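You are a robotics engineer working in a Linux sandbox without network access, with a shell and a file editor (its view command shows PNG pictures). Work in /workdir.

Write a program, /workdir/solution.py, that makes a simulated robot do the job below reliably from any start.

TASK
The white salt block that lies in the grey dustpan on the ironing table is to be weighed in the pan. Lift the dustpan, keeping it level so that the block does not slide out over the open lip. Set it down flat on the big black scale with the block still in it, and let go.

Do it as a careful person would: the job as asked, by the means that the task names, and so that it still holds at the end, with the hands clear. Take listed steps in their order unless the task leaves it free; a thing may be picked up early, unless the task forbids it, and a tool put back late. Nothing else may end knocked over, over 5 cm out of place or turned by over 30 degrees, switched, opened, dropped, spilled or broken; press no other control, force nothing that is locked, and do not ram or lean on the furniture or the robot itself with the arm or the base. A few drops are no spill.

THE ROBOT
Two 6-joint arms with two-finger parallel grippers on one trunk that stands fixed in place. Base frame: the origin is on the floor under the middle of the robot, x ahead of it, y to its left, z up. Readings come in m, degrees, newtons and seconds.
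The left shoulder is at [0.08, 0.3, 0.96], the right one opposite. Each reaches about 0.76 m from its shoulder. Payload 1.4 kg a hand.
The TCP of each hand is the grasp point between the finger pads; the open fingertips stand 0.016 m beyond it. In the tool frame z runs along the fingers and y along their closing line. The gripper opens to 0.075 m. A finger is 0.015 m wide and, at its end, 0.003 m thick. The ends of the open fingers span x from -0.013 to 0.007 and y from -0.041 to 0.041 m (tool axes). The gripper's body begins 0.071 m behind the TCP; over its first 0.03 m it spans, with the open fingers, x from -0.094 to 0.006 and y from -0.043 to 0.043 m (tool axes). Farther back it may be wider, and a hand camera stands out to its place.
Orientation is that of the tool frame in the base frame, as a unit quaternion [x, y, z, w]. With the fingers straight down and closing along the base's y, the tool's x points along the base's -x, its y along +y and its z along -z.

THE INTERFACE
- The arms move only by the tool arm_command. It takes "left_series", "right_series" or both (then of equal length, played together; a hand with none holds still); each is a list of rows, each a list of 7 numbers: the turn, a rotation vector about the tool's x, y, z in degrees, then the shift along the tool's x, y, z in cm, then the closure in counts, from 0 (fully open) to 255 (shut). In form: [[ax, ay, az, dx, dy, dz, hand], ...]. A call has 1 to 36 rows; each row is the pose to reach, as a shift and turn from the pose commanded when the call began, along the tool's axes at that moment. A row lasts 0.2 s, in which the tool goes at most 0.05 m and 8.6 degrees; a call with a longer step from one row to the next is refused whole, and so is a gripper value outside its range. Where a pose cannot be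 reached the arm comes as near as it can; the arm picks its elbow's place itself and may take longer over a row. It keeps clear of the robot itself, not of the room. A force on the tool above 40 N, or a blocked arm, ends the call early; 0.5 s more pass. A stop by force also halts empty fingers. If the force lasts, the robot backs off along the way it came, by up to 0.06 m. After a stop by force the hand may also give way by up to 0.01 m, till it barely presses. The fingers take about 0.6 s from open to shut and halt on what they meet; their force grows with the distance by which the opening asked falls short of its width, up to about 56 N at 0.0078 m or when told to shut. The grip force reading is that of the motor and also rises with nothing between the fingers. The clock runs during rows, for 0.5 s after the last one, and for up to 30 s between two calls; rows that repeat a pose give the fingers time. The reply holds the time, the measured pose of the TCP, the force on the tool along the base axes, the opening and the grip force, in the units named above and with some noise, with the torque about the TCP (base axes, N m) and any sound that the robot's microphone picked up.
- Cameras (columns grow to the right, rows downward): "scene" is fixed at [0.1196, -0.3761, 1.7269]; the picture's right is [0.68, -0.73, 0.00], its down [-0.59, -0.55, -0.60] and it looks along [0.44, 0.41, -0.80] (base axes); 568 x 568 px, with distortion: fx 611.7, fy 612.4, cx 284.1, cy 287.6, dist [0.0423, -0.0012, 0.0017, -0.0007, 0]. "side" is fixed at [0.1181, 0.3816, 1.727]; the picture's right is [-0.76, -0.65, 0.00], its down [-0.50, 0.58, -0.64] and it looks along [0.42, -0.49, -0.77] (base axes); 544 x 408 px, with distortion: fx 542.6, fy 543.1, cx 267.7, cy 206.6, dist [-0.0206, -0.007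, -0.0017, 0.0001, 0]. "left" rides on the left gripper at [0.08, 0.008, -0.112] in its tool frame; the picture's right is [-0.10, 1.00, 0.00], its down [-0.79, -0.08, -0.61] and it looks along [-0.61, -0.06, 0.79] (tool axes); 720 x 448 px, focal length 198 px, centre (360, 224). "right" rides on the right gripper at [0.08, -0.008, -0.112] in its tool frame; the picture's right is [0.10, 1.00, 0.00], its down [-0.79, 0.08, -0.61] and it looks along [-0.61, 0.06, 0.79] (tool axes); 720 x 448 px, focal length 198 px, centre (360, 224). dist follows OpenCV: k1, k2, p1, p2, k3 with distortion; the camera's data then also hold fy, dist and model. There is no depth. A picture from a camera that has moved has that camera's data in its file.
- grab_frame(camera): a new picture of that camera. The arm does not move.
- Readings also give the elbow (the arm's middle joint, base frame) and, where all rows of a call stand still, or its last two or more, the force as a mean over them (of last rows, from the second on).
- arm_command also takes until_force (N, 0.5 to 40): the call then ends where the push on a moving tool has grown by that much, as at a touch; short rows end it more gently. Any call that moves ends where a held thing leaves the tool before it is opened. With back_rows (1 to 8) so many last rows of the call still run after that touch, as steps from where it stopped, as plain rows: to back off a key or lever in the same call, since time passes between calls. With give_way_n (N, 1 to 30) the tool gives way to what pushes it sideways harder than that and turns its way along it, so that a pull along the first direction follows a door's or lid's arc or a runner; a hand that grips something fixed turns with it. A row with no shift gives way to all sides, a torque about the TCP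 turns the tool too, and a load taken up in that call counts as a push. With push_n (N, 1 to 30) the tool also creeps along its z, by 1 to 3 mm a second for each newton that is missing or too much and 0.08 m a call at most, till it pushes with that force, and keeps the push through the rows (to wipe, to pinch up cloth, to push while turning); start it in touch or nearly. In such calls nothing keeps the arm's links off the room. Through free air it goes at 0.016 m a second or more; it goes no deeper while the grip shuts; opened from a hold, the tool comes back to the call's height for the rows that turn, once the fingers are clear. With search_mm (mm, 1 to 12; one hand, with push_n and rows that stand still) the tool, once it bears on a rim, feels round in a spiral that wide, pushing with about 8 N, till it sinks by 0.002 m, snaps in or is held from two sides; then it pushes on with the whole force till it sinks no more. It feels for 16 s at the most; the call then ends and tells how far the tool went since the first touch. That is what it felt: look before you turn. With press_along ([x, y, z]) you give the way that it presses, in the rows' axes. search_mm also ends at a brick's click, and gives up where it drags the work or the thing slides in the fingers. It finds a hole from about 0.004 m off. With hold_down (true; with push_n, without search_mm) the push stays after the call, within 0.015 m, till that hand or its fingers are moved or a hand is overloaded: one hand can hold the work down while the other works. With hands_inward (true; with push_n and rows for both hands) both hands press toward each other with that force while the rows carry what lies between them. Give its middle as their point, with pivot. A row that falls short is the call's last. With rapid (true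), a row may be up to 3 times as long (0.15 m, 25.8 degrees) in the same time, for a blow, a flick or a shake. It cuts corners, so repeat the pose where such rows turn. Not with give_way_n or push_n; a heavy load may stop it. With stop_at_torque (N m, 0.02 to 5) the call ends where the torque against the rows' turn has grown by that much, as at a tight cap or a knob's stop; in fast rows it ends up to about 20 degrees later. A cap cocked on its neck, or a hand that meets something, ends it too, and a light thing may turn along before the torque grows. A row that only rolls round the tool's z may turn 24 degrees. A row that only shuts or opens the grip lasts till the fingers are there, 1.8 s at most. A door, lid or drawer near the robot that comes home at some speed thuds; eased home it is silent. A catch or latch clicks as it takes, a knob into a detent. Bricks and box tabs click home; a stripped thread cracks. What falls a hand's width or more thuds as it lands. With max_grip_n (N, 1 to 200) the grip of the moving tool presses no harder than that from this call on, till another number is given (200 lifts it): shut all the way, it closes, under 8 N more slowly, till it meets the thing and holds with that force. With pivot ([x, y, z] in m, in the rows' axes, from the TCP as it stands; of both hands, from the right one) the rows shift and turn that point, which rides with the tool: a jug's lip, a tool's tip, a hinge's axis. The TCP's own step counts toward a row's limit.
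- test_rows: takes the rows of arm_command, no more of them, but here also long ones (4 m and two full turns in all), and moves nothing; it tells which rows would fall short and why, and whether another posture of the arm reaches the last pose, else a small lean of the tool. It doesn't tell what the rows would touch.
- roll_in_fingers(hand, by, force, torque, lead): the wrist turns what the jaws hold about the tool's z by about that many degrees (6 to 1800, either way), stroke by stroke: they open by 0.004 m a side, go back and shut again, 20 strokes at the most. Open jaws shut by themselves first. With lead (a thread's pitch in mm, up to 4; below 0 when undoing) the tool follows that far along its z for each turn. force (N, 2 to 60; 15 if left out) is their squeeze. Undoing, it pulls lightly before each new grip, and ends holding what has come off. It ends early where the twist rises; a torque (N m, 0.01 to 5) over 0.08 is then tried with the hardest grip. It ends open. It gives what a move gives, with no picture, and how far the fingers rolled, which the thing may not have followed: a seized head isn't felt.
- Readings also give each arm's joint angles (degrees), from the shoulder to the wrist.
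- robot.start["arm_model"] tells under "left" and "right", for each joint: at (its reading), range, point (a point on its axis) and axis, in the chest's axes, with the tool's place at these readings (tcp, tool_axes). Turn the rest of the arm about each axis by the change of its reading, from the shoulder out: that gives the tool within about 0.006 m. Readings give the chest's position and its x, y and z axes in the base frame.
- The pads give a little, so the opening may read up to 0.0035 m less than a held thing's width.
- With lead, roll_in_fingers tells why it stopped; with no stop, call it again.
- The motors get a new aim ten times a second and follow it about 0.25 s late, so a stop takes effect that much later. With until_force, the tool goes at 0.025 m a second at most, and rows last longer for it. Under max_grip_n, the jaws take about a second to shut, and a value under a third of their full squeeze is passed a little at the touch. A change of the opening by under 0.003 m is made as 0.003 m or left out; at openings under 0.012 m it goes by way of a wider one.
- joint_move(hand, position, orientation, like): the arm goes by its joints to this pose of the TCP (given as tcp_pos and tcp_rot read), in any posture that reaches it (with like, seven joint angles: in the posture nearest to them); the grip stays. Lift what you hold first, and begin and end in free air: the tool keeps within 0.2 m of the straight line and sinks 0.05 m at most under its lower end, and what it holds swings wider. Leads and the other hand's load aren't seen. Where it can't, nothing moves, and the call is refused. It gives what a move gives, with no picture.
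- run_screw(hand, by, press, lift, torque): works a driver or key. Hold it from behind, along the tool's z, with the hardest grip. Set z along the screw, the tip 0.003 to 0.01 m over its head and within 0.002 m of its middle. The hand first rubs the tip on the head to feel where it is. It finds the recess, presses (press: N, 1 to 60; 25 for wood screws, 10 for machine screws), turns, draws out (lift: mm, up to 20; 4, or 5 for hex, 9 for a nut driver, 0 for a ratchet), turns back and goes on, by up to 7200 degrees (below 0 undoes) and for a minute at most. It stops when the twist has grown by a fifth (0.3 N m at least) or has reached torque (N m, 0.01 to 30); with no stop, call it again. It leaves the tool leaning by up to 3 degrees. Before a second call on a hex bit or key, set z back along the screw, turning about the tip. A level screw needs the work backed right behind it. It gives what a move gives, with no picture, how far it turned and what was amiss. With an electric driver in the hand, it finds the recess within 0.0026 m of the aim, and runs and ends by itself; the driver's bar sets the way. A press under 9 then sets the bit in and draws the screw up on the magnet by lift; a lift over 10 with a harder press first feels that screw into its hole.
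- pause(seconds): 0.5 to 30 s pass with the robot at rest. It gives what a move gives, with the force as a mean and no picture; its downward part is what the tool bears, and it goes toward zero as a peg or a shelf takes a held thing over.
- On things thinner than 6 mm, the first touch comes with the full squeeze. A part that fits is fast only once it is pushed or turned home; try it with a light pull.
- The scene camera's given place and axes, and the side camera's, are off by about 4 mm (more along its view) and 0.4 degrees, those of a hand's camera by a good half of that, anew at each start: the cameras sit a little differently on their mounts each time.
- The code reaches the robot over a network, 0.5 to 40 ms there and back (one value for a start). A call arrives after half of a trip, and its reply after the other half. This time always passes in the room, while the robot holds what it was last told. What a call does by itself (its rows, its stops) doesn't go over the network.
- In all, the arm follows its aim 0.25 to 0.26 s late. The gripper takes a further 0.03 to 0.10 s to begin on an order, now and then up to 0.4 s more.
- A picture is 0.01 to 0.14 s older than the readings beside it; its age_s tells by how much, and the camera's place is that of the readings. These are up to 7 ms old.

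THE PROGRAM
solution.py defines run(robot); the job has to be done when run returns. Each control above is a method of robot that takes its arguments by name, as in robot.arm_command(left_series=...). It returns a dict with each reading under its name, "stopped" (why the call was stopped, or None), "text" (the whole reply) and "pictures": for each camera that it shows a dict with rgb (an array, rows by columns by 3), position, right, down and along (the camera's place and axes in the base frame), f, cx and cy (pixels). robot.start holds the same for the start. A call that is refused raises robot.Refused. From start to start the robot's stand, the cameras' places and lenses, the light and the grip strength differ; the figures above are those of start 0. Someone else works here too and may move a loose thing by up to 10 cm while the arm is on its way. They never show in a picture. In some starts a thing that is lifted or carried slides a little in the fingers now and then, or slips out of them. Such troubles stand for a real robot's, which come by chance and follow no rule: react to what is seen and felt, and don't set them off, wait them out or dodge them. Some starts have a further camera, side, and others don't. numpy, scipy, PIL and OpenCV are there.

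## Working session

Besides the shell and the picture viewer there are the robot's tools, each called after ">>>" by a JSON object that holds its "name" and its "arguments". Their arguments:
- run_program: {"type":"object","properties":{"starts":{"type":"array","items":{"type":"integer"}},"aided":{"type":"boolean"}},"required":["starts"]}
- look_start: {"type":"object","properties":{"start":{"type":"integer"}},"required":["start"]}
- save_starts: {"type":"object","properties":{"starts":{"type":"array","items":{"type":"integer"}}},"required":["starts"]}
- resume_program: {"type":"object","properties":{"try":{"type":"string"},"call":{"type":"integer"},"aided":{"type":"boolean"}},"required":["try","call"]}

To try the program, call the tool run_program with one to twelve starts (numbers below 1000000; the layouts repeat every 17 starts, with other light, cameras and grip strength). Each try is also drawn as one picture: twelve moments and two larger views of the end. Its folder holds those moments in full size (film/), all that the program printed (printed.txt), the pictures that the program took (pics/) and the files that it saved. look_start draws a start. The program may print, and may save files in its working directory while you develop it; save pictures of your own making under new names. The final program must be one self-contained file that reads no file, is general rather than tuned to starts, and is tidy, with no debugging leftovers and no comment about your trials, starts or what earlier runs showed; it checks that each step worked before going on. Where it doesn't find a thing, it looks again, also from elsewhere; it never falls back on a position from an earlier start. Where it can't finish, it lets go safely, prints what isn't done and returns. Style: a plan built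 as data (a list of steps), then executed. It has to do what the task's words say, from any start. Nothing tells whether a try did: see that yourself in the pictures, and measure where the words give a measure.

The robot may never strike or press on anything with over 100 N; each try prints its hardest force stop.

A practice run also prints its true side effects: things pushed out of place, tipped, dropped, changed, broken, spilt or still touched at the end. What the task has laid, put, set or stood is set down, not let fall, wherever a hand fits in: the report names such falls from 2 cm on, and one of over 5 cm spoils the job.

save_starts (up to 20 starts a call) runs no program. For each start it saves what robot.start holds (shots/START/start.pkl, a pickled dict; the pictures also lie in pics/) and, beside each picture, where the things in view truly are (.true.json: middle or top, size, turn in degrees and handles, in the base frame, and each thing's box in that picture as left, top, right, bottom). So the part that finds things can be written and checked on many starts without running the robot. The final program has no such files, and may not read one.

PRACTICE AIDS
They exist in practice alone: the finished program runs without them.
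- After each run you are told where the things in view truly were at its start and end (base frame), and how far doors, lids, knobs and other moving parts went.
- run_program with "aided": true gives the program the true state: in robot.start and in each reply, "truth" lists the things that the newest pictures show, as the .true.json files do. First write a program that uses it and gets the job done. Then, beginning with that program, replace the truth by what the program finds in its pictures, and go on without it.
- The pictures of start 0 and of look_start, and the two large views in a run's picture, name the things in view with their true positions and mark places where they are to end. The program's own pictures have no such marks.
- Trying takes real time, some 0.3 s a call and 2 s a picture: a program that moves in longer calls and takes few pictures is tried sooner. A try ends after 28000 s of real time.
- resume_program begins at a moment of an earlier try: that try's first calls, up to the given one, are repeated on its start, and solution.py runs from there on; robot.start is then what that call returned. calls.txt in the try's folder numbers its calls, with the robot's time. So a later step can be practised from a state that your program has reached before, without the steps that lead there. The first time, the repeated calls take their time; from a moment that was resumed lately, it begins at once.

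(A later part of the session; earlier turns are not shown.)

>>> {"name": "run_program", "arguments": {"starts": [12,13,14,15,16,17], "aided": true}}

```text
start 12: the program ran to its end; ended at 75 s after 77 calls; force stops 0; side effects: none; picture: runs/017_start12/film.png
truly, at the start (base frame, m): dustpan middle [0.472, -0.22, 0.918], turned 0.0 degrees; bathroom scale pan top [0.502, 0.12, 0.91], turned 90.0 degrees; clothes peg jaw middle [0.495, 0.405, 0.889], turned to -0.0 degrees (shut 0.0, open 17.0); salt block middle [0.51, -0.22, 0.912], turned 90.0 degrees; clothes peg middle [0.514, 0.399, 0.889], turned -92.0 degrees; clothes peg jaw middle [0.522, 0.402, 0.889], turned to -0.0 degrees (shut 0.0, open 17.0); clothes peg middle [0.543, 0.392, 0.889], turned -91.0 degrees; clothes peg jaw middle [0.551, 0.395, 0.889], turned to -0.0 degrees (shut 0.0, open 17.0); clothes peg jaw middle [0.495, 0.489, 0.889], turned to -0.0 degrees (shut 0.0, open 17.0); clothes peg middle [0.514, 0.483, 0.889], turned -93.0 degrees; clothes peg middle [0.57, 0.389, 0.889], turned -87.0 degrees; peg box middle [0.558, 0.43, 0.9], turned -90.0 degrees; bathroom scale middle [0.52, 0.12, 0.898], turned 90.0 degrees; clothes peg jaw middle [0.523, 0.486, 0.889], turned to -0.0 degrees (shut 0.0, open 17.0); clothes peg jaw middle [0.578, 0.393, 0.889], turned to -0.0 degrees (shut 0.0, open 17.0); clothes peg middle [0.542, 0.48, 0.889], turned -92.0 degrees
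truly, at the end (base frame, m): dustpan middle [0.444, 0.127, 0.942], turned 0.0 degrees; bathroom scale pan top [0.502, 0.12, 0.91], turned 90.0 degrees; clothes peg jaw middle [0.495, 0.405, 0.889], turned to -0.0 degrees (shut 0.0, open 17.0); clothes peg jaw middle [0.495, 0.489, 0.889], turned to -0.0 degrees (shut 0.0, open 17.0); powder scale tare button middle [0.452, 0.625, 0.899], slid to -0.0 (shut 0.0, open 0.002); clothes peg middle [0.514, 0.399, 0.889], turned -92.0 degrees; clothes peg middle [0.514, 0.483, 0.889], turned -93.0 degrees; clothes peg jaw middle [0.522, 0.402, 0.889], turned to -0.0 degrees (shut 0.0, open 17.0); clothes peg jaw middle [0.523, 0.486, 0.889], turned to -0.0 degrees (shut 0.0, open 17.0); clothes peg middle [0.542, 0.48, 0.889], turned -92.0 degrees; clothes peg middle [0.543, 0.392, 0.889], turned -91.0 degrees; clothes peg jaw middle [0.551, 0.483, 0.889], turned to -0.0 degrees (shut 0.0, open 17.0); clothes peg jaw middle [0.551, 0.395, 0.889], turned to -0.0 degrees (shut 0.0, open 17.0); peg box middle [0.558, 0.43, 0.9], turned -90.0 degrees; clothes peg middle [0.57, 0.479, 0.889], turned -87.0 degrees; clothes peg middle [0.57, 0.389, 0.889], turned -87.0 degrees
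truly, parts that move: clothes peg jaw turns from 0 (shut) to 17 (open) degrees: -0 at the start, -0 to -0 on the way, -0 at the end; clothes peg jaw turns from 0 (shut) to 17 (open) degrees: -0 at the start, -0 to -0 on the way, -0 at the end; clothes peg jaw turns from 0 (shut) to 17 (open) degrees: -0 at the start, -0 to -0 on the way, -0 at the end; clothes peg jaw turns from 0 (shut) to 17 (open) degrees: -0 at the start, -0 to -0 on the way, -0 at the end; clothes peg jaw turns from 0 (shut) to 17 (open) degrees: -0 at the start, -0 to -0 on the way, -0 at the end; clothes peg jaw turns from 0 (shut) to 17 (open) degrees: -0 at the start, -0 to -0 on the way, -0 at the end; powder scale tare button slides from 0 (shut) to 2 (open) mm: -0 at the start, -0 to -0 on the way, -0 at the end; clothes peg jaw turns from 0 (shut) to 17 (open) degrees: -0 at the start, -0 to -0 on the way, -0 at the end
Done: the pan lies flat on the scale with the block in it, and the hands are clear.
cpu 18 time 75 calls 77

start 13: the program ran to its end; ended at 68 s after 73 calls; force stops 0; side effects: none; picture: runs/017_start13/film.png
truly, at the start (base frame, m): dustpan middle [0.472, -0.17, 0.918], turned 0.0 degrees; bathroom scale pan top [0.502, 0.17, 0.91], turned 90.0 degrees; salt block middle [0.51, -0.17, 0.912], turned 90.0 degrees; bathroom scale middle [0.52, 0.17, 0.898], turned 90.0 degrees; clothes peg jaw middle [0.522, 0.452, 0.889], turned to -0.0 degrees (shut 0.0, open 17.0); clothes peg middle [0.543, 0.442, 0.889], turned -91.0 degrees; clothes peg jaw middle [0.551, 0.445, 0.889], turned to -0.0 degrees (shut 0.0, open 17.0); clothes peg middle [0.57, 0.439, 0.889], turned -87.0 degrees; clothes peg jaw middle [0.495, 0.539, 0.889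], turned to -0.0 degrees (shut 0.0, open 17.0); clothes peg jaw middle [0.578, 0.443, 0.889], turned to -0.0 degrees (shut 0.0, open 17.0); peg box middle [0.558, 0.48, 0.9], turned -90.0 degrees; clothes peg middle [0.514, 0.533, 0.889], turned -93.0 degrees; clothes peg jaw middle [0.523, 0.536, 0.889], turned to -0.0 degrees (shut 0.0, open 17.0); clothes peg middle [0.598, 0.447, 0.889], turned -90.0 degrees; clothes peg middle [0.542, 0.53, 0.889], turned -92.0 degrees; clothes peg jaw middle [0.606, 0.451, 0.889], turned to -0.0 degrees (shut 0.0, open 17.0)
truly, at the end (base frame, m): dustpan middle [0.442, 0.169, 0.942], turned 6.0 degrees; bathroom scale pan top [0.502, 0.17, 0.91], turned 90.0 degrees; clothes peg jaw middle [0.495, 0.539, 0.889], turned to -0.0 degrees (shut 0.0, open 17.0); clothes peg jaw middle [0.522, 0.452, 0.889], turned to -0.0 degrees (shut 0.0, open 17.0); powder scale tare button middle [0.452, 0.675, 0.899], slid to -0.0 (shut 0.0, open 0.002); clothes peg middle [0.514, 0.533, 0.889], turned -93.0 degrees; clothes peg jaw middle [0.523, 0.536, 0.889], turned to -0.0 degrees (shut 0.0, open 17.0); clothes peg middle [0.543, 0.442, 0.889], turned -91.0 degrees; clothes peg middle [0.542, 0.53, 0.889], turned -92.0 degrees; clothes peg jaw middle [0.551, 0.445, 0.889], turned to -0.0 degrees (shut 0.0, open 17.0); clothes peg jaw middle [0.551, 0.533, 0.889], turned to -0.0 degrees (shut 0.0, open 17.0); peg box middle [0.558, 0.48, 0.9], turned -90.0 degrees; clothes peg middle [0.57, 0.439, 0.889], turned -87.0 degrees; clothes peg middle [0.57, 0.529, 0.889], turned -87.0 degrees; clothes peg jaw middle [0.578, 0.443, 0.889], turned to -0.0 degrees (shut 0.0, open 17.0); salt block middle [0.479, 0.173, 0.936], turned 96.0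 degrees
truly, parts that move: clothes peg jaw turns from 0 (shut) to 17 (open) degrees: -0 at the start, -0 to -0 on the way, -0 at the end; clothes peg jaw turns from 0 (shut) to 17 (open) degrees: -0 at the start, -0 to -0 on the way, -0 at the end; clothes peg jaw turns from 0 (shut) to 17 (open) degrees: -0 at the start, -0 to -0 on the way, -0 at the end; clothes peg jaw turns from 0 (shut) to 17 (open) degrees: -0 at the start, -0 to -0 on the way, -0 at the end; clothes peg jaw turns from 0 (shut) to 17 (open) degrees: -0 at the start, -0 to -0 on the way, -0 at the end; clothes peg jaw turns from 0 (shut) to 17 (open) degrees: -0 at the start, -0 to -0 on the way, -0 at the end; clothes peg jaw turns from 0 (shut) to 17 (open) degrees: -0 at the start, -0 to -0 on the way, -0 at the end; powder scale tare button slides from 0 (shut) to 2 (open) mm: -0 at the start, -0 to -0 on the way, -0 at the end
Done: the pan lies flat on the scale with the block in it, and the hands are clear.
cpu 14 time 68 calls 73

start 14: the program ran to its end; ended at 80 s after 73 calls; force stops 0; side effects: none; picture: runs/017_start14/film.png
truly, at the start (base frame, m): dustpan middle [0.472, -0.17, 0.918], turned 0.0 degrees; bathroom scale pan top [0.502, 0.17, 0.91], turned 90.0 degrees; clothes peg middle [0.486, 0.451, 0.889], turned -89.0 degrees; salt block middle [0.51, -0.17, 0.912], turned 90.0 degrees; clothes peg jaw middle [0.495, 0.455, 0.889], turned to -0.0 degrees (shut 0.0, open 17.0); bathroom scale middle [0.52, 0.17, 0.898], turned 90.0 degrees; clothes peg middle [0.514, 0.449, 0.889], turned -92.0 degrees; clothes peg jaw middle [0.522, 0.452, 0.889], turned to -0.0 degrees (shut 0.0, open 17.0); clothes peg middle [0.543, 0.442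, 0.889], turned -91.0 degrees; clothes peg jaw middle [0.551, 0.445, 0.889], turned to -0.0 degrees (shut 0.0, open 17.0); clothes peg middle [0.57, 0.439, 0.889], turned -87.0 degrees; clothes peg jaw middle [0.578, 0.443, 0.889], turned to -0.0 degrees (shut 0.0, open 17.0); peg box middle [0.558, 0.48, 0.9], turned -90.0 degrees; clothes peg middle [0.598, 0.447, 0.889], turned -90.0 degrees; clothes peg jaw middle [0.606, 0.451, 0.889], turned to -0.0 degrees (shut 0.0, open 17.0); clothes peg middle [0.57, 0.529, 0.889], turned -87.0 degrees
truly, at the end (base frame, m): dustpan middle [0.439, 0.167, 0.942], turned 0.0 degrees; bathroom scale pan top [0.502, 0.17, 0.91], turned 90.0 degrees; clothes peg middle [0.486, 0.451, 0.889], turned -89.0 degrees; clothes peg jaw middle [0.495, 0.455, 0.889], turned to -0.0 degrees (shut 0.0, open 17.0); clothes peg middle [0.514, 0.449, 0.889], turned -92.0 degrees; clothes peg jaw middle [0.522, 0.452, 0.889], turned to -0.0 degrees (shut 0.0, open 17.0); clothes peg middle [0.543, 0.442, 0.889], turned -91.0 degrees; clothes peg jaw middle [0.551, 0.445, 0.889], turned to -0.0 degrees (shut 0.0, open 17.0); peg box middle [0.558, 0.48, 0.9], turned -90.0 degrees; clothes peg middle [0.57, 0.439, 0.889], turned -87.0 degrees; salt block middle [0.476, 0.167, 0.936], turned 90.0 degrees; clothes peg jaw middle [0.578, 0.443, 0.889], turned to -0.0 degrees (shut 0.0, open 17.0); clothes peg middle [0.57, 0.529, 0.889], turned -87.0 degrees; clothes peg jaw middle [0.579, 0.533, 0.889], turned to -0.0 degrees (shut 0.0, open 17.0); clothes peg middle [0.598, 0.447, 0.889], turned -90.0 degrees; clothes peg jaw middle [0.606, 0.451, 0.889], turned to -0.0 degrees (shut 0.0, open 17.0)
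truly, parts that move: clothes peg jaw turns from 0 (shut) to 17 (open) degrees: -0 at the start, -0 to -0 on the way, -0 at the end; clothes peg jaw turns from 0 (shut) to 17 (open) degrees: -0 at the start, -0 to -0 on the way, -0 at the end; clothes peg jaw turns from 0 (shut) to 17 (open) degrees: -0 at the start, -0 to -0 on the way, -0 at the end; clothes peg jaw turns from 0 (shut) to 17 (open) degrees: -0 at the start, -0 to -0 on the way, -0 at the end; clothes peg jaw turns from 0 (shut) to 17 (open) degrees: -0 at the start, -0 to -0 on the way, -0 at the end; clothes peg jaw turns from 0 (shut) to 17 (open) degrees: -0 at the start, -0 to -0 on the way, -0 at the end; clothes peg jaw turns from 0 (shut) to 17 (open) degrees: -0 at the start, -0 to -0 on the way, -0 at the end; steam cleaner switch slides from 0 (shut) to 16 (open) mm: 0 at the start, 0 to 0 on the way, 0 at the end
Done: the pan lies flat on the scale with the block in it, and the hands are clear.
cpu 28 time 80 calls 73

start 15: the program ran to its end; ended at 72 s after 80 calls; force stops 0; side effects: none; picture: runs/017_start15/film.png
truly, at the start (base frame, m): dustpan middle [0.472, -0.17, 0.918], turned 0.0 degrees; bathroom scale pan top [0.502, 0.17, 0.91], turned 90.0 degrees; salt block middle [0.51, -0.17, 0.912], turned 90.0 degrees; bathroom scale middle [0.52, 0.17, 0.898], turned 90.0 degrees; clothes peg middle [0.514, 0.449, 0.889], turned -92.0 degrees; clothes peg jaw middle [0.522, 0.452, 0.889], turned to -0.0 degrees (shut 0.0, open 17.0); clothes peg middle [0.543, 0.442, 0.889], turned -91.0 degrees; clothes peg jaw middle [0.551, 0.445, 0.889], turned to -0.0 degrees (shut 0.0, open 17.0); clothes peg middle [0.57, 0.439, 0.889], turned -87.0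 degrees; clothes peg jaw middle [0.578, 0.443, 0.889], turned to -0.0 degrees (shut 0.0, open 17.0); peg box middle [0.558, 0.48, 0.9], turned -90.0 degrees; clothes peg middle [0.598, 0.447, 0.889], turned -90.0 degrees; clothes peg jaw middle [0.606, 0.451, 0.889], turned to -0.0 degrees (shut 0.0, open 17.0); clothes peg middle [0.57, 0.529, 0.889], turned -87.0 degrees; clothes peg jaw middle [0.579, 0.533, 0.889], turned to -0.0 degrees (shut 0.0, open 17.0); clothes peg middle [0.597, 0.535, 0.889], turned -93.0 degrees
truly, at the end (base frame, m): dustpan middle [0.442, 0.174, 0.942], turned 0.0 degrees; bathroom scale pan top [0.502, 0.17, 0.91], turned 90.0 degrees; clothes peg middle [0.514, 0.449, 0.889], turned -92.0 degrees; clothes peg jaw middle [0.522, 0.452, 0.889], turned to -0.0 degrees (shut 0.0, open 17.0); clothes peg middle [0.543, 0.442, 0.889], turned -91.0 degrees; clothes peg jaw middle [0.551, 0.445, 0.889], turned to -0.0 degrees (shut 0.0, open 17.0); peg box middle [0.558, 0.48, 0.9], turned -90.0 degrees; clothes peg middle [0.57, 0.439, 0.889], turned -87.0 degrees; salt block middle [0.48, 0.174, 0.936], turned 90.0 degrees; clothes peg jaw middle [0.578, 0.443, 0.889], turned to -0.0 degrees (shut 0.0, open 17.0); clothes peg middle [0.57, 0.529, 0.889], turned -87.0 degrees; clothes peg jaw middle [0.579, 0.533, 0.889], turned to -0.0 degrees (shut 0.0, open 17.0); clothes peg middle [0.598, 0.447, 0.889], turned -90.0 degrees; clothes peg jaw middle [0.606, 0.451, 0.889], turned to -0.0 degrees (shut 0.0, open 17.0); clothes peg middle [0.597, 0.535, 0.889], turned -93.0 degrees; bathroom scale middle [0.52, 0.17, 0.898], turned 90.0 degrees
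truly, parts that move: clothes peg jaw turns from 0 (shut) to 17 (open) degrees: -0 at the start, -0 to -0 on the way, -0 at the end; clothes peg jaw turns from 0 (shut) to 17 (open) degrees: -0 at the start, -0 to -0 on the way, -0 at the end; clothes peg jaw turns from 0 (shut) to 17 (open) degrees: -0 at the start, -0 to -0 on the way, -0 at the end; clothes peg jaw turns from 0 (shut) to 17 (open) degrees: -0 at the start, -0 to -0 on the way, -0 at the end; clothes peg jaw turns from 0 (shut) to 17 (open) degrees: -0 at the start, -0 to -0 on the way, -0 at the end; clothes peg jaw turns from 0 (shut) to 17 (open) degrees: -0 at the start, -0 to -0 on the way, -0 at the end; clothes peg jaw turns from 0 (shut) to 17 (open) degrees: -0 at the start, -0 to -0 on the way, -0 at the end; iron heat dial turns from 0 (shut) to 270 (open) degrees: 0 at the start, 0 to 0 on the way, 0 at the end
Done: the pan lies flat on the scale with the block in it, and the hands are clear.
cpu 16 time 72 calls 80

start 16: the program ran to its end; ended at 79 s after 74 calls; force stops 0; side effects: none; picture: runs/017_start16/film.png
truly, at the start (base frame, m): dustpan middle [0.472, -0.17, 0.918], turned 0.0 degrees; bathroom scale pan top [0.502, 0.17, 0.91], turned 90.0 degrees; clothes peg middle [0.486, 0.451, 0.889], turned -89.0 degrees; salt block middle [0.51, -0.17, 0.912], turned 90.0 degrees; clothes peg jaw middle [0.495, 0.455, 0.889], turned to -0.0 degrees (shut 0.0, open 17.0); bathroom scale middle [0.52, 0.17, 0.898], turned 90.0 degrees; clothes peg middle [0.514, 0.449, 0.889], turned -92.0 degrees; clothes peg jaw middle [0.522, 0.452, 0.889], turned to -0.0 degrees (shut 0.0, open 17.0); clothes peg middle [0.543, 0.442, 0.889], turned -91.0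 degrees; clothes peg jaw middle [0.551, 0.445, 0.889], turned to -0.0 degrees (shut 0.0, open 17.0); clothes peg middle [0.57, 0.439, 0.889], turned -87.0 degrees; clothes peg jaw middle [0.578, 0.443, 0.889], turned to -0.0 degrees (shut 0.0, open 17.0); peg box middle [0.558, 0.48, 0.9], turned -90.0 degrees; clothes peg middle [0.598, 0.447, 0.889], turned -90.0 degrees; clothes peg jaw middle [0.606, 0.451, 0.889], turned to -0.0 degrees (shut 0.0, open 17.0); clothes peg middle [0.57, 0.529, 0.889], turned -87.0 degrees
truly, at the end (base frame, m): dustpan middle [0.442, 0.171, 0.942], turned 0.0 degrees; bathroom scale pan top [0.502, 0.17, 0.91], turned 90.0 degrees; clothes peg middle [0.486, 0.451, 0.889], turned -89.0 degrees; clothes peg jaw middle [0.495, 0.455, 0.889], turned to -0.0 degrees (shut 0.0, open 17.0); clothes peg middle [0.514, 0.449, 0.889], turned -92.0 degrees; clothes peg jaw middle [0.522, 0.452, 0.889], turned to -0.0 degrees (shut 0.0, open 17.0); clothes peg middle [0.543, 0.442, 0.889], turned -91.0 degrees; clothes peg jaw middle [0.551, 0.445, 0.889], turned to -0.0 degrees (shut 0.0, open 17.0); peg box middle [0.558, 0.48, 0.9], turned -90.0 degrees; clothes peg middle [0.57, 0.439, 0.889], turned -87.0 degrees; salt block middle [0.479, 0.171, 0.936], turned 90.0 degrees; clothes peg jaw middle [0.578, 0.443, 0.889], turned to -0.0 degrees (shut 0.0, open 17.0); clothes peg middle [0.57, 0.529, 0.889], turned -87.0 degrees; clothes peg jaw middle [0.579, 0.533, 0.889], turned to -0.0 degrees (shut 0.0, open 17.0); clothes peg middle [0.598, 0.447, 0.889], turned -90.0 degrees; clothes peg jaw middle [0.606, 0.451, 0.889], turned to -0.0 degrees (shut 0.0, open 17.0)
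truly, parts that move: clothes peg jaw turns from 0 (shut) to 17 (open) degrees: -0 at the start, -0 to -0 on the way, -0 at the end; clothes peg jaw turns from 0 (shut) to 17 (open) degrees: -0 at the start, -0 to -0 on the way, -0 at the end; clothes peg jaw turns from 0 (shut) to 17 (open) degrees: -0 at the start, -0 to -0 on the way, -0 at the end; clothes peg jaw turns from 0 (shut) to 17 (open) degrees: -0 at the start, -0 to -0 on the way, -0 at the end; clothes peg jaw turns from 0 (shut) to 17 (open) degrees: -0 at the start, -0 to -0 on the way, -0 at the end; clothes peg jaw turns from 0 (shut) to 17 (open) degrees: -0 at the start, -0 to -0 on the way, -0 at the end; clothes peg jaw turns from 0 (shut) to 17 (open) degrees: -0 at the start, -0 to -0 on the way, -0 at the end; clothes peg jaw turns from 0 (shut) to 17 (open) degrees: -0 at the start, -0 to -0 on the way, -0 at the end
Done: the pan lies flat on the scale with the block in it, and the hands are clear.
cpu 26 time 79 calls 74

start 17: the program ran to its end; ended at 75 s after 74 calls; force stops 0; side effects: none; picture: runs/017_start17/film.png
truly, at the start (base frame, m): dustpan middle [0.522, -0.17, 0.918], turned 0.0 degrees; bathroom scale pan top [0.552, 0.17, 0.91], turned 90.0 degrees; clothes peg jaw middle [0.545, 0.455, 0.889], turned to -0.0 degrees (shut 0.0, open 17.0); salt block middle [0.56, -0.17, 0.912], turned 90.0 degrees; bathroom scale middle [0.57, 0.17, 0.898], turned 90.0 degrees; clothes peg middle [0.564, 0.449, 0.889], turned -92.0 degrees; clothes peg jaw middle [0.572, 0.452, 0.889], turned to -0.0 degrees (shut 0.0, open 17.0); clothes peg middle [0.593, 0.442, 0.889], turned -91.0 degrees; clothes peg jaw middle [0.601, 0.445, 0.889],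 turned to -0.0 degrees (shut 0.0, open 17.0); clothes peg jaw middle [0.545, 0.539, 0.889], turned to -0.0 degrees (shut 0.0, open 17.0); clothes peg middle [0.62, 0.439, 0.889], turned -87.0 degrees; clothes peg middle [0.564, 0.533, 0.889], turned -93.0 degrees; peg box middle [0.608, 0.48, 0.9], turned -90.0 degrees; clothes peg jaw middle [0.628, 0.443, 0.889], turned to -0.0 degrees (shut 0.0, open 17.0); clothes peg jaw middle [0.573, 0.536, 0.889], turned to -0.0 degrees (shut 0.0, open 17.0); clothes peg middle [0.592, 0.53, 0.889], turned -92.0 degrees
truly, at the end (base frame, m): dustpan middle [0.499, 0.175, 0.942], turned 5.0 degrees; bathroom scale pan top [0.552, 0.17, 0.91], turned 90.0 degrees; clothes peg jaw middle [0.545, 0.455, 0.889], turned to -0.0 degrees (shut 0.0, open 17.0); clothes peg jaw middle [0.545, 0.539, 0.889], turned to -0.0 degrees (shut 0.0, open 17.0); clothes peg middle [0.564, 0.449, 0.889], turned -92.0 degrees; clothes peg jaw middle [0.572, 0.452, 0.889], turned to -0.0 degrees (shut 0.0, open 17.0); clothes peg middle [0.564, 0.533, 0.889], turned -93.0 degrees; powder scale tare button middle [0.502, 0.675, 0.899], slid to -0.0 (shut 0.0, open 0.002); clothes peg jaw middle [0.573, 0.536, 0.889], turned to -0.0 degrees (shut 0.0, open 17.0); clothes peg middle [0.593, 0.442, 0.889], turned -91.0 degrees; clothes peg jaw middle [0.601, 0.445, 0.889], turned to -0.0 degrees (shut 0.0, open 17.0); clothes peg middle [0.592, 0.53, 0.889], turned -92.0 degrees; peg box middle [0.608, 0.48, 0.9], turned -90.0 degrees; clothes peg jaw middle [0.601, 0.533, 0.889], turned to -0.0 degrees (shut 0.0, open 17.0); salt block middle [0.537, 0.179, 0.936], turned 95.0 degrees; clothes peg middle [0.62, 0.439, 0.889], turned -87.0 degrees
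truly, parts that move: clothes peg jaw turns from 0 (shut) to 17 (open) degrees: -0 at the start, -0 to -0 on the way, -0 at the end; clothes peg jaw turns from 0 (shut) to 17 (open) degrees: -0 at the start, -0 to -0 on the way, -0 at the end; clothes peg jaw turns from 0 (shut) to 17 (open) degrees: -0 at the start, -0 to -0 on the way, -0 at the end; clothes peg jaw turns from 0 (shut) to 17 (open) degrees: -0 at the start, -0 to -0 on the way, -0 at the end; clothes peg jaw turns from 0 (shut) to 17 (open) degrees: -0 at the start, -0 to -0 on the way, -0 at the end; clothes peg jaw turns from 0 (shut) to 17 (open) degrees: -0 at the start, -0 to -0 on the way, -0 at the end; powder scale tare button slides from 0 (shut) to 2 (open) mm: -0 at the start, -0 to -0 on the way, -0 at the end; clothes peg jaw turns from 0 (shut) to 17 (open) degrees: -0 at the start, -0 to -0 on the way, -0 at the end
Done: the pan lies flat on the scale with the block in it, and the hands are clear.
cpu 19 time 75 calls 74
```

```bash
cd /workdir; cat dev/build.sh; wc -l dev/p1.py dev/p2.py dev/p3.py dev/wrap.py; cat dev/p1.py
```

```text
#!/bin/bash
cd /workdir; cat dev/p1.py dev/p2.py dev/p3.py > solution.py
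if [ -n "$1" ]; then cat dev/wrap.py >> solution.py; for o in "${@:2}"; do echo "_OPT['$o'] = True" >> solution.py; done; fi
python -m py_compile solution.py && wc -l solution.py
  343 dev/p1.py
  169 dev/p2.py
  382 dev/p3.py
   54 dev/wrap.py
  948 total
"""Weigh the salt block in its dustpan: carry the pan level by its handle and set it down on the scale.

The room cameras tell where pan and scale are and how level the pan is, the hand camera how the pan
stands to the fingers. Both work by matching edge models of the two things to the pictures.
"""
from functools import cached_property
from itertools import product

import cv2
import numpy as np
from numpy.linalg import inv, norm
from scipy.spatial.transform import Rotation


class Trouble(Exception):
    """A step did not work."""


# ---------------------------------------------------------------- poses

def pose(position=(0, 0, 0), yaw=0.0, pitch=0.0, roll=0.0):
    """4x4 pose; angles in degrees, a positive pitch lowers the x axis."""
    T = np.eye(4)
    T[:3, :3] = Rotation.from_euler("ZYX", [yaw, pitch, roll], degrees=True).as_matrix()
    T[:3, 3] = position
    return T


def apply(T, points):
    return np.asarray(points, float) @ T[:3, :3].T + T[:3, 3]


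def gap(start, end):
    """Shift (m) and turn (rotation vector, degrees) from one pose to another, along the base axes."""
    turn = Rotation.from_matrix(end[:3, :3] @ start[:3, :3].T)
    return np.r_[end[:3, 3] - start[:3, 3], turn.as_rotvec(degrees=True)]


def shifted(T, way):
    """The pose that lies such a gap away."""
    moved = pose(T[:3, 3] + way[:3])
    moved[:3, :3] = Rotation.from_rotvec(way[3:], degrees=True).as_matrix() @ T[:3, :3]
    return moved


def near(a, b, distance, degrees):
    way = gap(a, b)
    return norm(way[:3]) < distance and norm(way[3:]) < degrees


def heading(T):
    return np.degrees(np.arctan2(T[1, 0], T[0, 0]))


def tilt(T):
    return np.degrees(np.arccos(min(1.0, T[2, 2])))


def levelled(T):
    return pose(T[:3, 3], heading(T))


# ---------------------------------------------------------------- what the things look like

class Shape:
    """Edges to match, flat faces that hide them, and an optional rounded bar (an array of rings)."""

    def __init__(self, lines, faces=(), bar=None):
        points, tangents = [], []
        for line in lines:
            line = np.array(line, float)
            for a, b in zip(line[:-1], line[1:]):
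                count = max(1, round(norm(b - a) / 0.006))
                points += [a + (b - a) * (k + 0.5) / count for k in range(count)]
                tangents += [(b - a) / norm(b - a)] * count
        self.points, self.tangents, self.bar = np.array(points), np.array(tangents), bar
        self.faces = []
        for face in faces:
            face = np.array(face, float)
            normal = np.cross(face[1] - face[0], face[2] - face[0])
            normal /= norm(normal)
            self.faces.append((face, normal, np.cross(normal, np.roll(face, -1, 0) - face)))

    def bar_outline(self, eye):
        """Points where the line of sight grazes the bar, with tangents."""
        rings = self.bar
        normals = np.cross(np.roll(rings, -1, 1) - np.roll(rings, 1, 1), np.gradient(rings, axis=0))
        facing = np.sum(normals * (eye - rings), -1)
        following = np.roll(facing, -1, 1)
        i, j = np.nonzero(facing * following < 0)
        share = (facing[i, j] / (facing[i, j] - following[i, j]))[:, None]
        points = rings[i, j] + share * (np.roll(rings, -1, 1)[i, j] - rings[i, j])
        tangents = np.cross(normals[i, j], eye - points)
        return points, tangents / norm(tangents, axis=1, keepdims=True)

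    def visible(self, eye):
        """The edge points, with tangents, that the shape itself does not hide from an eye."""
        points, tangents = self.points, self.tangents
        if self.bar is not None:
            points, tangents = map(np.vstack, zip((points, tangents), self.bar_outline(eye)))
        rays, clear = eye - points, np.ones(len(points), bool)
        for face, normal, inward in self.faces:
            height = (face[0] - points) @ normal
            reach = height / (rays @ normal + 1e-12)
            inside = np.all((points + reach[:, None] * rays) @ inward.T > np.sum(face * inward, 1), 1)
            clear &= ~(inside & (reach > 0) & (np.abs(height) > 0.0005))
        return points[clear], tangents[clear]


PAN_LENGTH, PAN_HALF_WIDTH, PAN_WALL = 0.215, 0.121, 0.047
PAN_MIDDLE = np.array([PAN_LENGTH / 2, 0, 0])
PAN_CORNERS = np.array([(x, y, 0) for x in (0, PAN_LENGTH) for y in (-PAN_HALF_WIDTH, PAN_HALF_WIDTH)])
SCALE_HALF_WIDTH, SCALE_HEIGHT = 0.1485, 0.024


def pan_shape():
    """Origin: the middle of the back wall's foot; x runs to the lip."""
    w, h = PAN_HALF_WIDTH, PAN_WALL
    back_foot, back_top, band, lip = (
        [(x, -w, z), (x, w, z)] for x, z in ((0, 0), (0, h), (0.17, 0.006), (PAN_LENGTH, 0.001)))
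    sides = [[(0.2045, y, 0), (0, y, 0), (0, y, h), (0.0515, y, h), (0.2045, y, 0.003)] for y in (-w, w)]
    toes = [[(0.2045, y, 0.001), (PAN_LENGTH, y, 0.001)] for y in (-w, w)]
    floor = [(0, -w, 0.002), (0.17, -w, 0.002), (0.17, w, 0.002), (0, w, 0.002)]
    block_top = [(0.052, -0.044, 0.05), (0.112, -0.044, 0.05), (0.112, 0.044, 0.05), (0.052, 0.044, 0.05)]

    x = np.r_[np.linspace(0, -0.11, 23), np.linspace(-0.113, -0.126, 6)][:, None]
    taper = np.interp(x, [-0.126, -0.122, -0.113], [0.15, 0.7, 1])
    wide = taper * np.interp(-x, [0, 0.05, 0.11], [0.0115, 0.012, 0.0105])
    around = np.linspace(0, 2 * np.pi, 32, endpoint=False) + 0.05
    across, up = (np.sign(v) * np.abs(v) ** 0.75 for v in (np.cos(around), np.sin(around)))
    handle = np.stack(np.broadcast_arrays(x, wide * across, 0.041 - 0.11 * x + 0.0102 * taper * up), -1)
    core = 0.2 * handle.mean(1, keepdims=True) + 0.8 * handle
    handle_faces = [core[[0, 22, 22, 0], [0, 0, 16, 16]], core[[0, 22, 22, 0], [8, 8, 24, 24]], core[22, ::4]]

    faces = [back_foot + back_top[::-1], *sides, floor, block_top, *handle_faces]
    return Shape([back_foot, back_top, band, lip, *sides, *toes], faces, handle)


def scale_shape():
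    """Origin: the middle of the top; x runs to the display."""
    radius = 0.022
    arc = [(SCALE_HALF_WIDTH - radius * (1 - np.cos(a)), SCALE_HALF_WIDTH - radius * (1 - np.sin(a)), 0)
           for a in np.linspace(0, np.pi / 2, 5)]
    rim = [point for yaw in (0, 90, 180, 270) for point in apply(pose(yaw=yaw), arc)]
    display = [(0.0935, -0.0305, 0), (0.1185, -0.0305, 0), (0.1185, 0.0305, 0), (0.0935, 0.0305, 0)]
    return Shape([rim + rim[:1], display + display[:1]])


PAN, SCALE = pan_shape(), scale_shape()


# ---------------------------------------------------------------- finding them in pictures

class View:
    """One picture with its camera, whose given pose may be corrected."""

    def __init__(self, picture, correction=np.eye(4)):
        axes = np.column_stack([picture[key] for key in ("right", "down", "along")])
        self.eye, self.axes = picture["position"], Rotation.from_matrix(axes).as_matrix()
        self.correct(correction)
        self.focal = np.array([picture["f"], picture.get("fy", picture["f"])])
        self.centre = np.array([picture["cx"], picture["cy"]]) - 0.5
        self.dist = picture.get("dist")
        light = np.log(cv2.GaussianBlur(np.asarray(picture["rgb"], np.float32), (0, 0), 0.7) + 25)
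        self.image = np.dstack([light.mean(2), 1.5 * (light[..., 2] - light[..., 0])])   # brightness, blueness
        self.free = np.pad(np.ones(np.array(light.shape[:2]) - 6, np.uint8), 3)

    def correct(self, correction):
        self.eye, self.axes = apply(correction, self.eye), correction[:3, :3] @ self.axes

    def project(self, points):
        p = (points - self.eye) @ self.axes
        x, y = (p[..., k] / np.maximum(p[..., 2], 1e-3) for k in (0, 1))
        if self.dist is not None:
            k1, k2, p1, p2, k3 = self.dist
            r = np.minimum(x * x + y * y, 1.0)
            gain = 1 + r * (k1 + r * (k2 + r * k3)) + 2 * (p1 * y + p2 * x)
            x, y = x * gain + p2 * r, y * gain + p1 * r
        return np.stack([x, y], -1) * self.focal + self.centre

    def hide(self, points, margin):
        """Disregard the part of the picture that a body round these points covers."""
        offsets = margin * np.array([(np.cos(a), np.sin(a), 0) for a in np.arange(8) * np.pi / 4]) @ self.axes.T
        uv = self.project((np.asarray(points)[:, None] + offsets).reshape(-1, 3))
        cv2.fillConvexPoly(self.free, cv2.convexHull(np.int32(np.clip(uv, -5000, 5000))), 0)

    def index(self, uv):
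        """Rows and columns of the nearest pixels."""
        return tuple(np.clip(uv[..., 1 - k] + 0.5, 0, size - 1).astype(int) for k, size in enumerate(self.free.shape))

    def sample(self, uv):
        grid = uv.reshape(len(uv), -1, 2).astype(np.float32)
        return cv2.remap(self.image, grid, None, cv2.INTER_LINEAR, borderMode=cv2.BORDER_REPLICATE).reshape(uv.shape)

    @cached_property
    def edge_maps(self):
        """For eight directions of the normal: how near each pixel is to such an edge."""
        smooth = cv2.GaussianBlur(self.image, (0, 0), 1.2)
        gx, gy = (cv2.Sobel(smooth, cv2.CV_32F, *order) / 4 for order in ((1, 0), (0, 1)))
        xx, xy, yy = (cv2.GaussianBlur(np.sum(p * q, 2), (0, 0), 1.5) for p, q in ((gx, gx), (gx, gy), (gy, gy)))
        maps = []
        for a in np.arange(8) * np.pi / 4:
            power = np.maximum((xx - yy) * np.cos(a) + 2 * xy * np.sin(a), 0)
            edges = (power / (xx + yy + 0.06 ** 2)).astype(np.float32) ** 2
            close = cv2.GaussianBlur(cv2.dilate(edges, np.ones((5, 5))), (0, 0), 2)
            maps.append(close - 0.7 * cv2.blur(close, (41, 41)))
        return np.array(maps)

    def nearest_edges(self, uv, tangents, reach):
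        """Offset (px) of the likeliest edge across each tangent, and how clear it is (0 to 1)."""
        steps = np.arange(-reach - 2, reach + 2.5)
        grid = (uv[:, None, None] + steps[:, None, None] * across(tangents)[:, None, None]
                + np.arange(-3, 4)[:, None] * tangents[:, None, None])
        profile = self.sample(grid).mean(2)
        slope = norm(profile[:, 2:] - profile[:, :-2], axis=2)
        left, middle, right = slope[:, :-2], slope[:, 1:-1], slope[:, 2:]
        peak = (middle >= left) & (middle > right)
        offset = steps[2:-2] + 0.5 * (right - left) * peak / np.maximum(2 * middle - left - right, 1e-9)
        clarity = peak * middle ** 2 / (middle ** 2 + 0.1 ** 2)
        best = np.arange(len(uv)), np.argmax(clarity * np.sqrt(middle) * np.exp(-(offset / reach) ** 2), 1)
        return offset[best], clarity[best]


def across(vectors):
    return vectors[..., ::-1] * [1, -1]


class Match:
    """Matches a shape to a view near a guessed pose.

    A change of the guess is a shift and a turn about the pivot, along the shape's axes and in units
    of the doubt (three lengths in m, three angles in degrees).
    """

    def __init__(self, view, shape, guess, doubt, pivot):
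        self.view, self.shape, self.guess = view, shape, guess
        self.doubt, self.pivot = np.array(doubt), np.array(pivot)

    def pose(self, change):
        return self.guess @ shifted(pose(self.pivot), change * self.doubt) @ pose(-self.pivot)

    def pixels(self, points, changes):
        changes = np.atleast_2d(changes) * self.doubt
        turns = Rotation.from_rotvec(-changes[:, 3:], degrees=True).as_matrix()
        return self.view.project(apply(self.guess, (points - self.pivot) @ turns + self.pivot + changes[:, None, :3]))

    def edges(self, change):
        return self.shape.visible(apply(inv(self.pose(change)), self.view.eye))

    def outline(self, change):
        """Pixels of the edge points, their tangents, weights, and how they move across with the change."""
        points, tangents = self.edges(change)
        uv, *nudged = self.pixels(points, change + 1e-4 * np.eye(7, 6, -1))
        along = self.pixels(points + 0.001 * tangents, change)[0] - uv
        length = norm(along, axis=1) + 1e-9
        along /= length[:, None]
        return uv, along, np.minimum(1, length / 0.5), np.sum((nudged - uv) * across(along), 2).T / 1e-4

    def rate(self, changes):
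        """Roughly how well the outline lies on edges after each of many changes."""
        points, tangents = self.edges(np.zeros(6))
        weight = self.outline(np.zeros(6))[2]
        few = slice(0, None, max(1, len(points) // 70))
        ratings = []
        for batch in np.array_split(changes, 1 + len(changes) // 1000):
            uv = self.pixels(points[few], batch)
            along = self.pixels(points[few] + 0.002 * tangents[few], batch) - uv
            direction = np.round(np.arctan2(along[..., 0], -along[..., 1]) * 8 / np.pi).astype(int) % 8
            index = self.view.index(uv)
            ratings.append((self.view.edge_maps[(direction, *index)] * self.view.free[index]) @ weight[few])
        return np.concatenate(ratings)

    def seeds(self):
        """The guess, and the most promising of many changes spread over the doubt."""
        J = self.outline(np.zeros(6))[3]
        _, stretch, ways = np.linalg.svd(np.clip(J, -500, 500) / np.sqrt(len(J)), full_matrices=False)
        count = int(np.clip(4 * np.prod(np.maximum(1, stretch / 1.5)), 500, 200000))
        random = np.random.default_rng(0)
        changes = random.uniform(-1, 1, (count, 6))
        changes = changes[np.argsort(-self.rate(changes))[:20 + count // 500]]
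        for blur in (4, 2):
            trials = changes[:, None] + random.normal(size=(len(changes), 24, 6)) * np.minimum(blur / stretch, 0.3) @ ways
            trials[:, 0] = changes
            ratings = self.rate(trials.reshape(-1, 6)).reshape(len(changes), -1)
            changes = trials[np.arange(len(changes)), ratings.argmax(1)][np.argsort(-ratings.max(1))]
        seeds = [np.zeros(6)]
        for change in changes:
            if all(norm(stretch * (ways @ (change - seed))) > 2.5 for seed in seeds):
                seeds.append(change)
        return seeds[:min(4 + count // 3000, 14)]

    def refine(self, change):
        """Draw the outline onto the edges; returns a score (0 to 1) and the pose."""
        for reach in (10, 8, 6, 4, 3, 2, 2):
            uv, tangents, weight, J = self.outline(change)
            shown = self.view.free[self.view.index(uv)] > 0
            if np.sum(weight * shown) < 20:
                return 0.0, self.guess
            offset, clarity = self.view.nearest_edges(uv, tangents, reach)
            clarity, step = clarity * weight * shown, np.zeros(6)
            for _ in range(6):
                trust = clarity / (1 + ((offset - J @ step) / (0.4 * reach)) ** 2) ** 2 / reach ** 2
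                step = np.linalg.solve(J.T @ (trust[:, None] * J) + 2 * np.eye(6), J.T @ (trust * offset) - 2 * change)
            change = change + step
        matched = np.sum(clarity * np.exp(-((offset - J @ step) / 1.5) ** 2))
        beyond = np.sum(np.maximum(np.abs(change) - 1, 0) ** 2)
        return matched / np.sum(weight * np.where(shown, 1, 0.25)) - 0.1 * beyond, self.pose(change)

    def best(self):
        return max(map(self.refine, self.seeds()), key=lambda result: result[0])


LIKELY, FOUND, CERTAIN = 0.42, 0.52, 0.62       # scores of a match


def within(guess, *doubts):
    return [(guess, doubt) for doubt in doubts]


def locate(views, shape, searches, pivot=(0, 0, 0), least=FOUND):
    """The pose on which the views agree, from ever wider searches (guess, doubt); None if no view shows it."""
    results = [(0.0, np.eye(4))] * len(views)
    for guess, doubt in searches:
        for k, view in enumerate(views):
            score, T = Match(view, shape, guess, doubt, pivot).best()
            if score > results[k][0] + 0.04:
                results[k] = score, T
        top, best = max(results, key=lambda result: result[0])
        if top > CERTAIN:
            break
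    ways = [gap(best, T) for score, T in results if score > max(least, top - 0.2) and near(best, T, 0.03, 6)]
    return shifted(best, np.mean(ways, 0)) if ways else None


def block_contrast(view, pan):
    """How much whiter than the pan's floor the whitest block-sized patch within the pan is."""
    xs, ys = np.arange(0, PAN_LENGTH, 0.005), np.arange(-PAN_HALF_WIDTH, PAN_HALF_WIDTH, 0.005)
    grid = np.stack(np.broadcast_arrays(xs[:, None], ys, 0.0), -1)
    floor = view.sample(view.project(apply(pan, grid[xs < 0.17])))
    uv = view.project(apply(pan, grid + (0, 0, 0.035)))
    lighter, bluer = np.moveaxis(view.sample(uv) - (np.percentile(floor[..., 0], 60), np.median(floor[..., 1])), 2, 0)
    white = np.clip(lighter - np.abs(bluer), 0, 1) * view.free[view.index(uv)]
    return cv2.blur(cv2.erode(white, np.ones((5, 5))), (9, 5))[5:-5, 5:-5].max()
```

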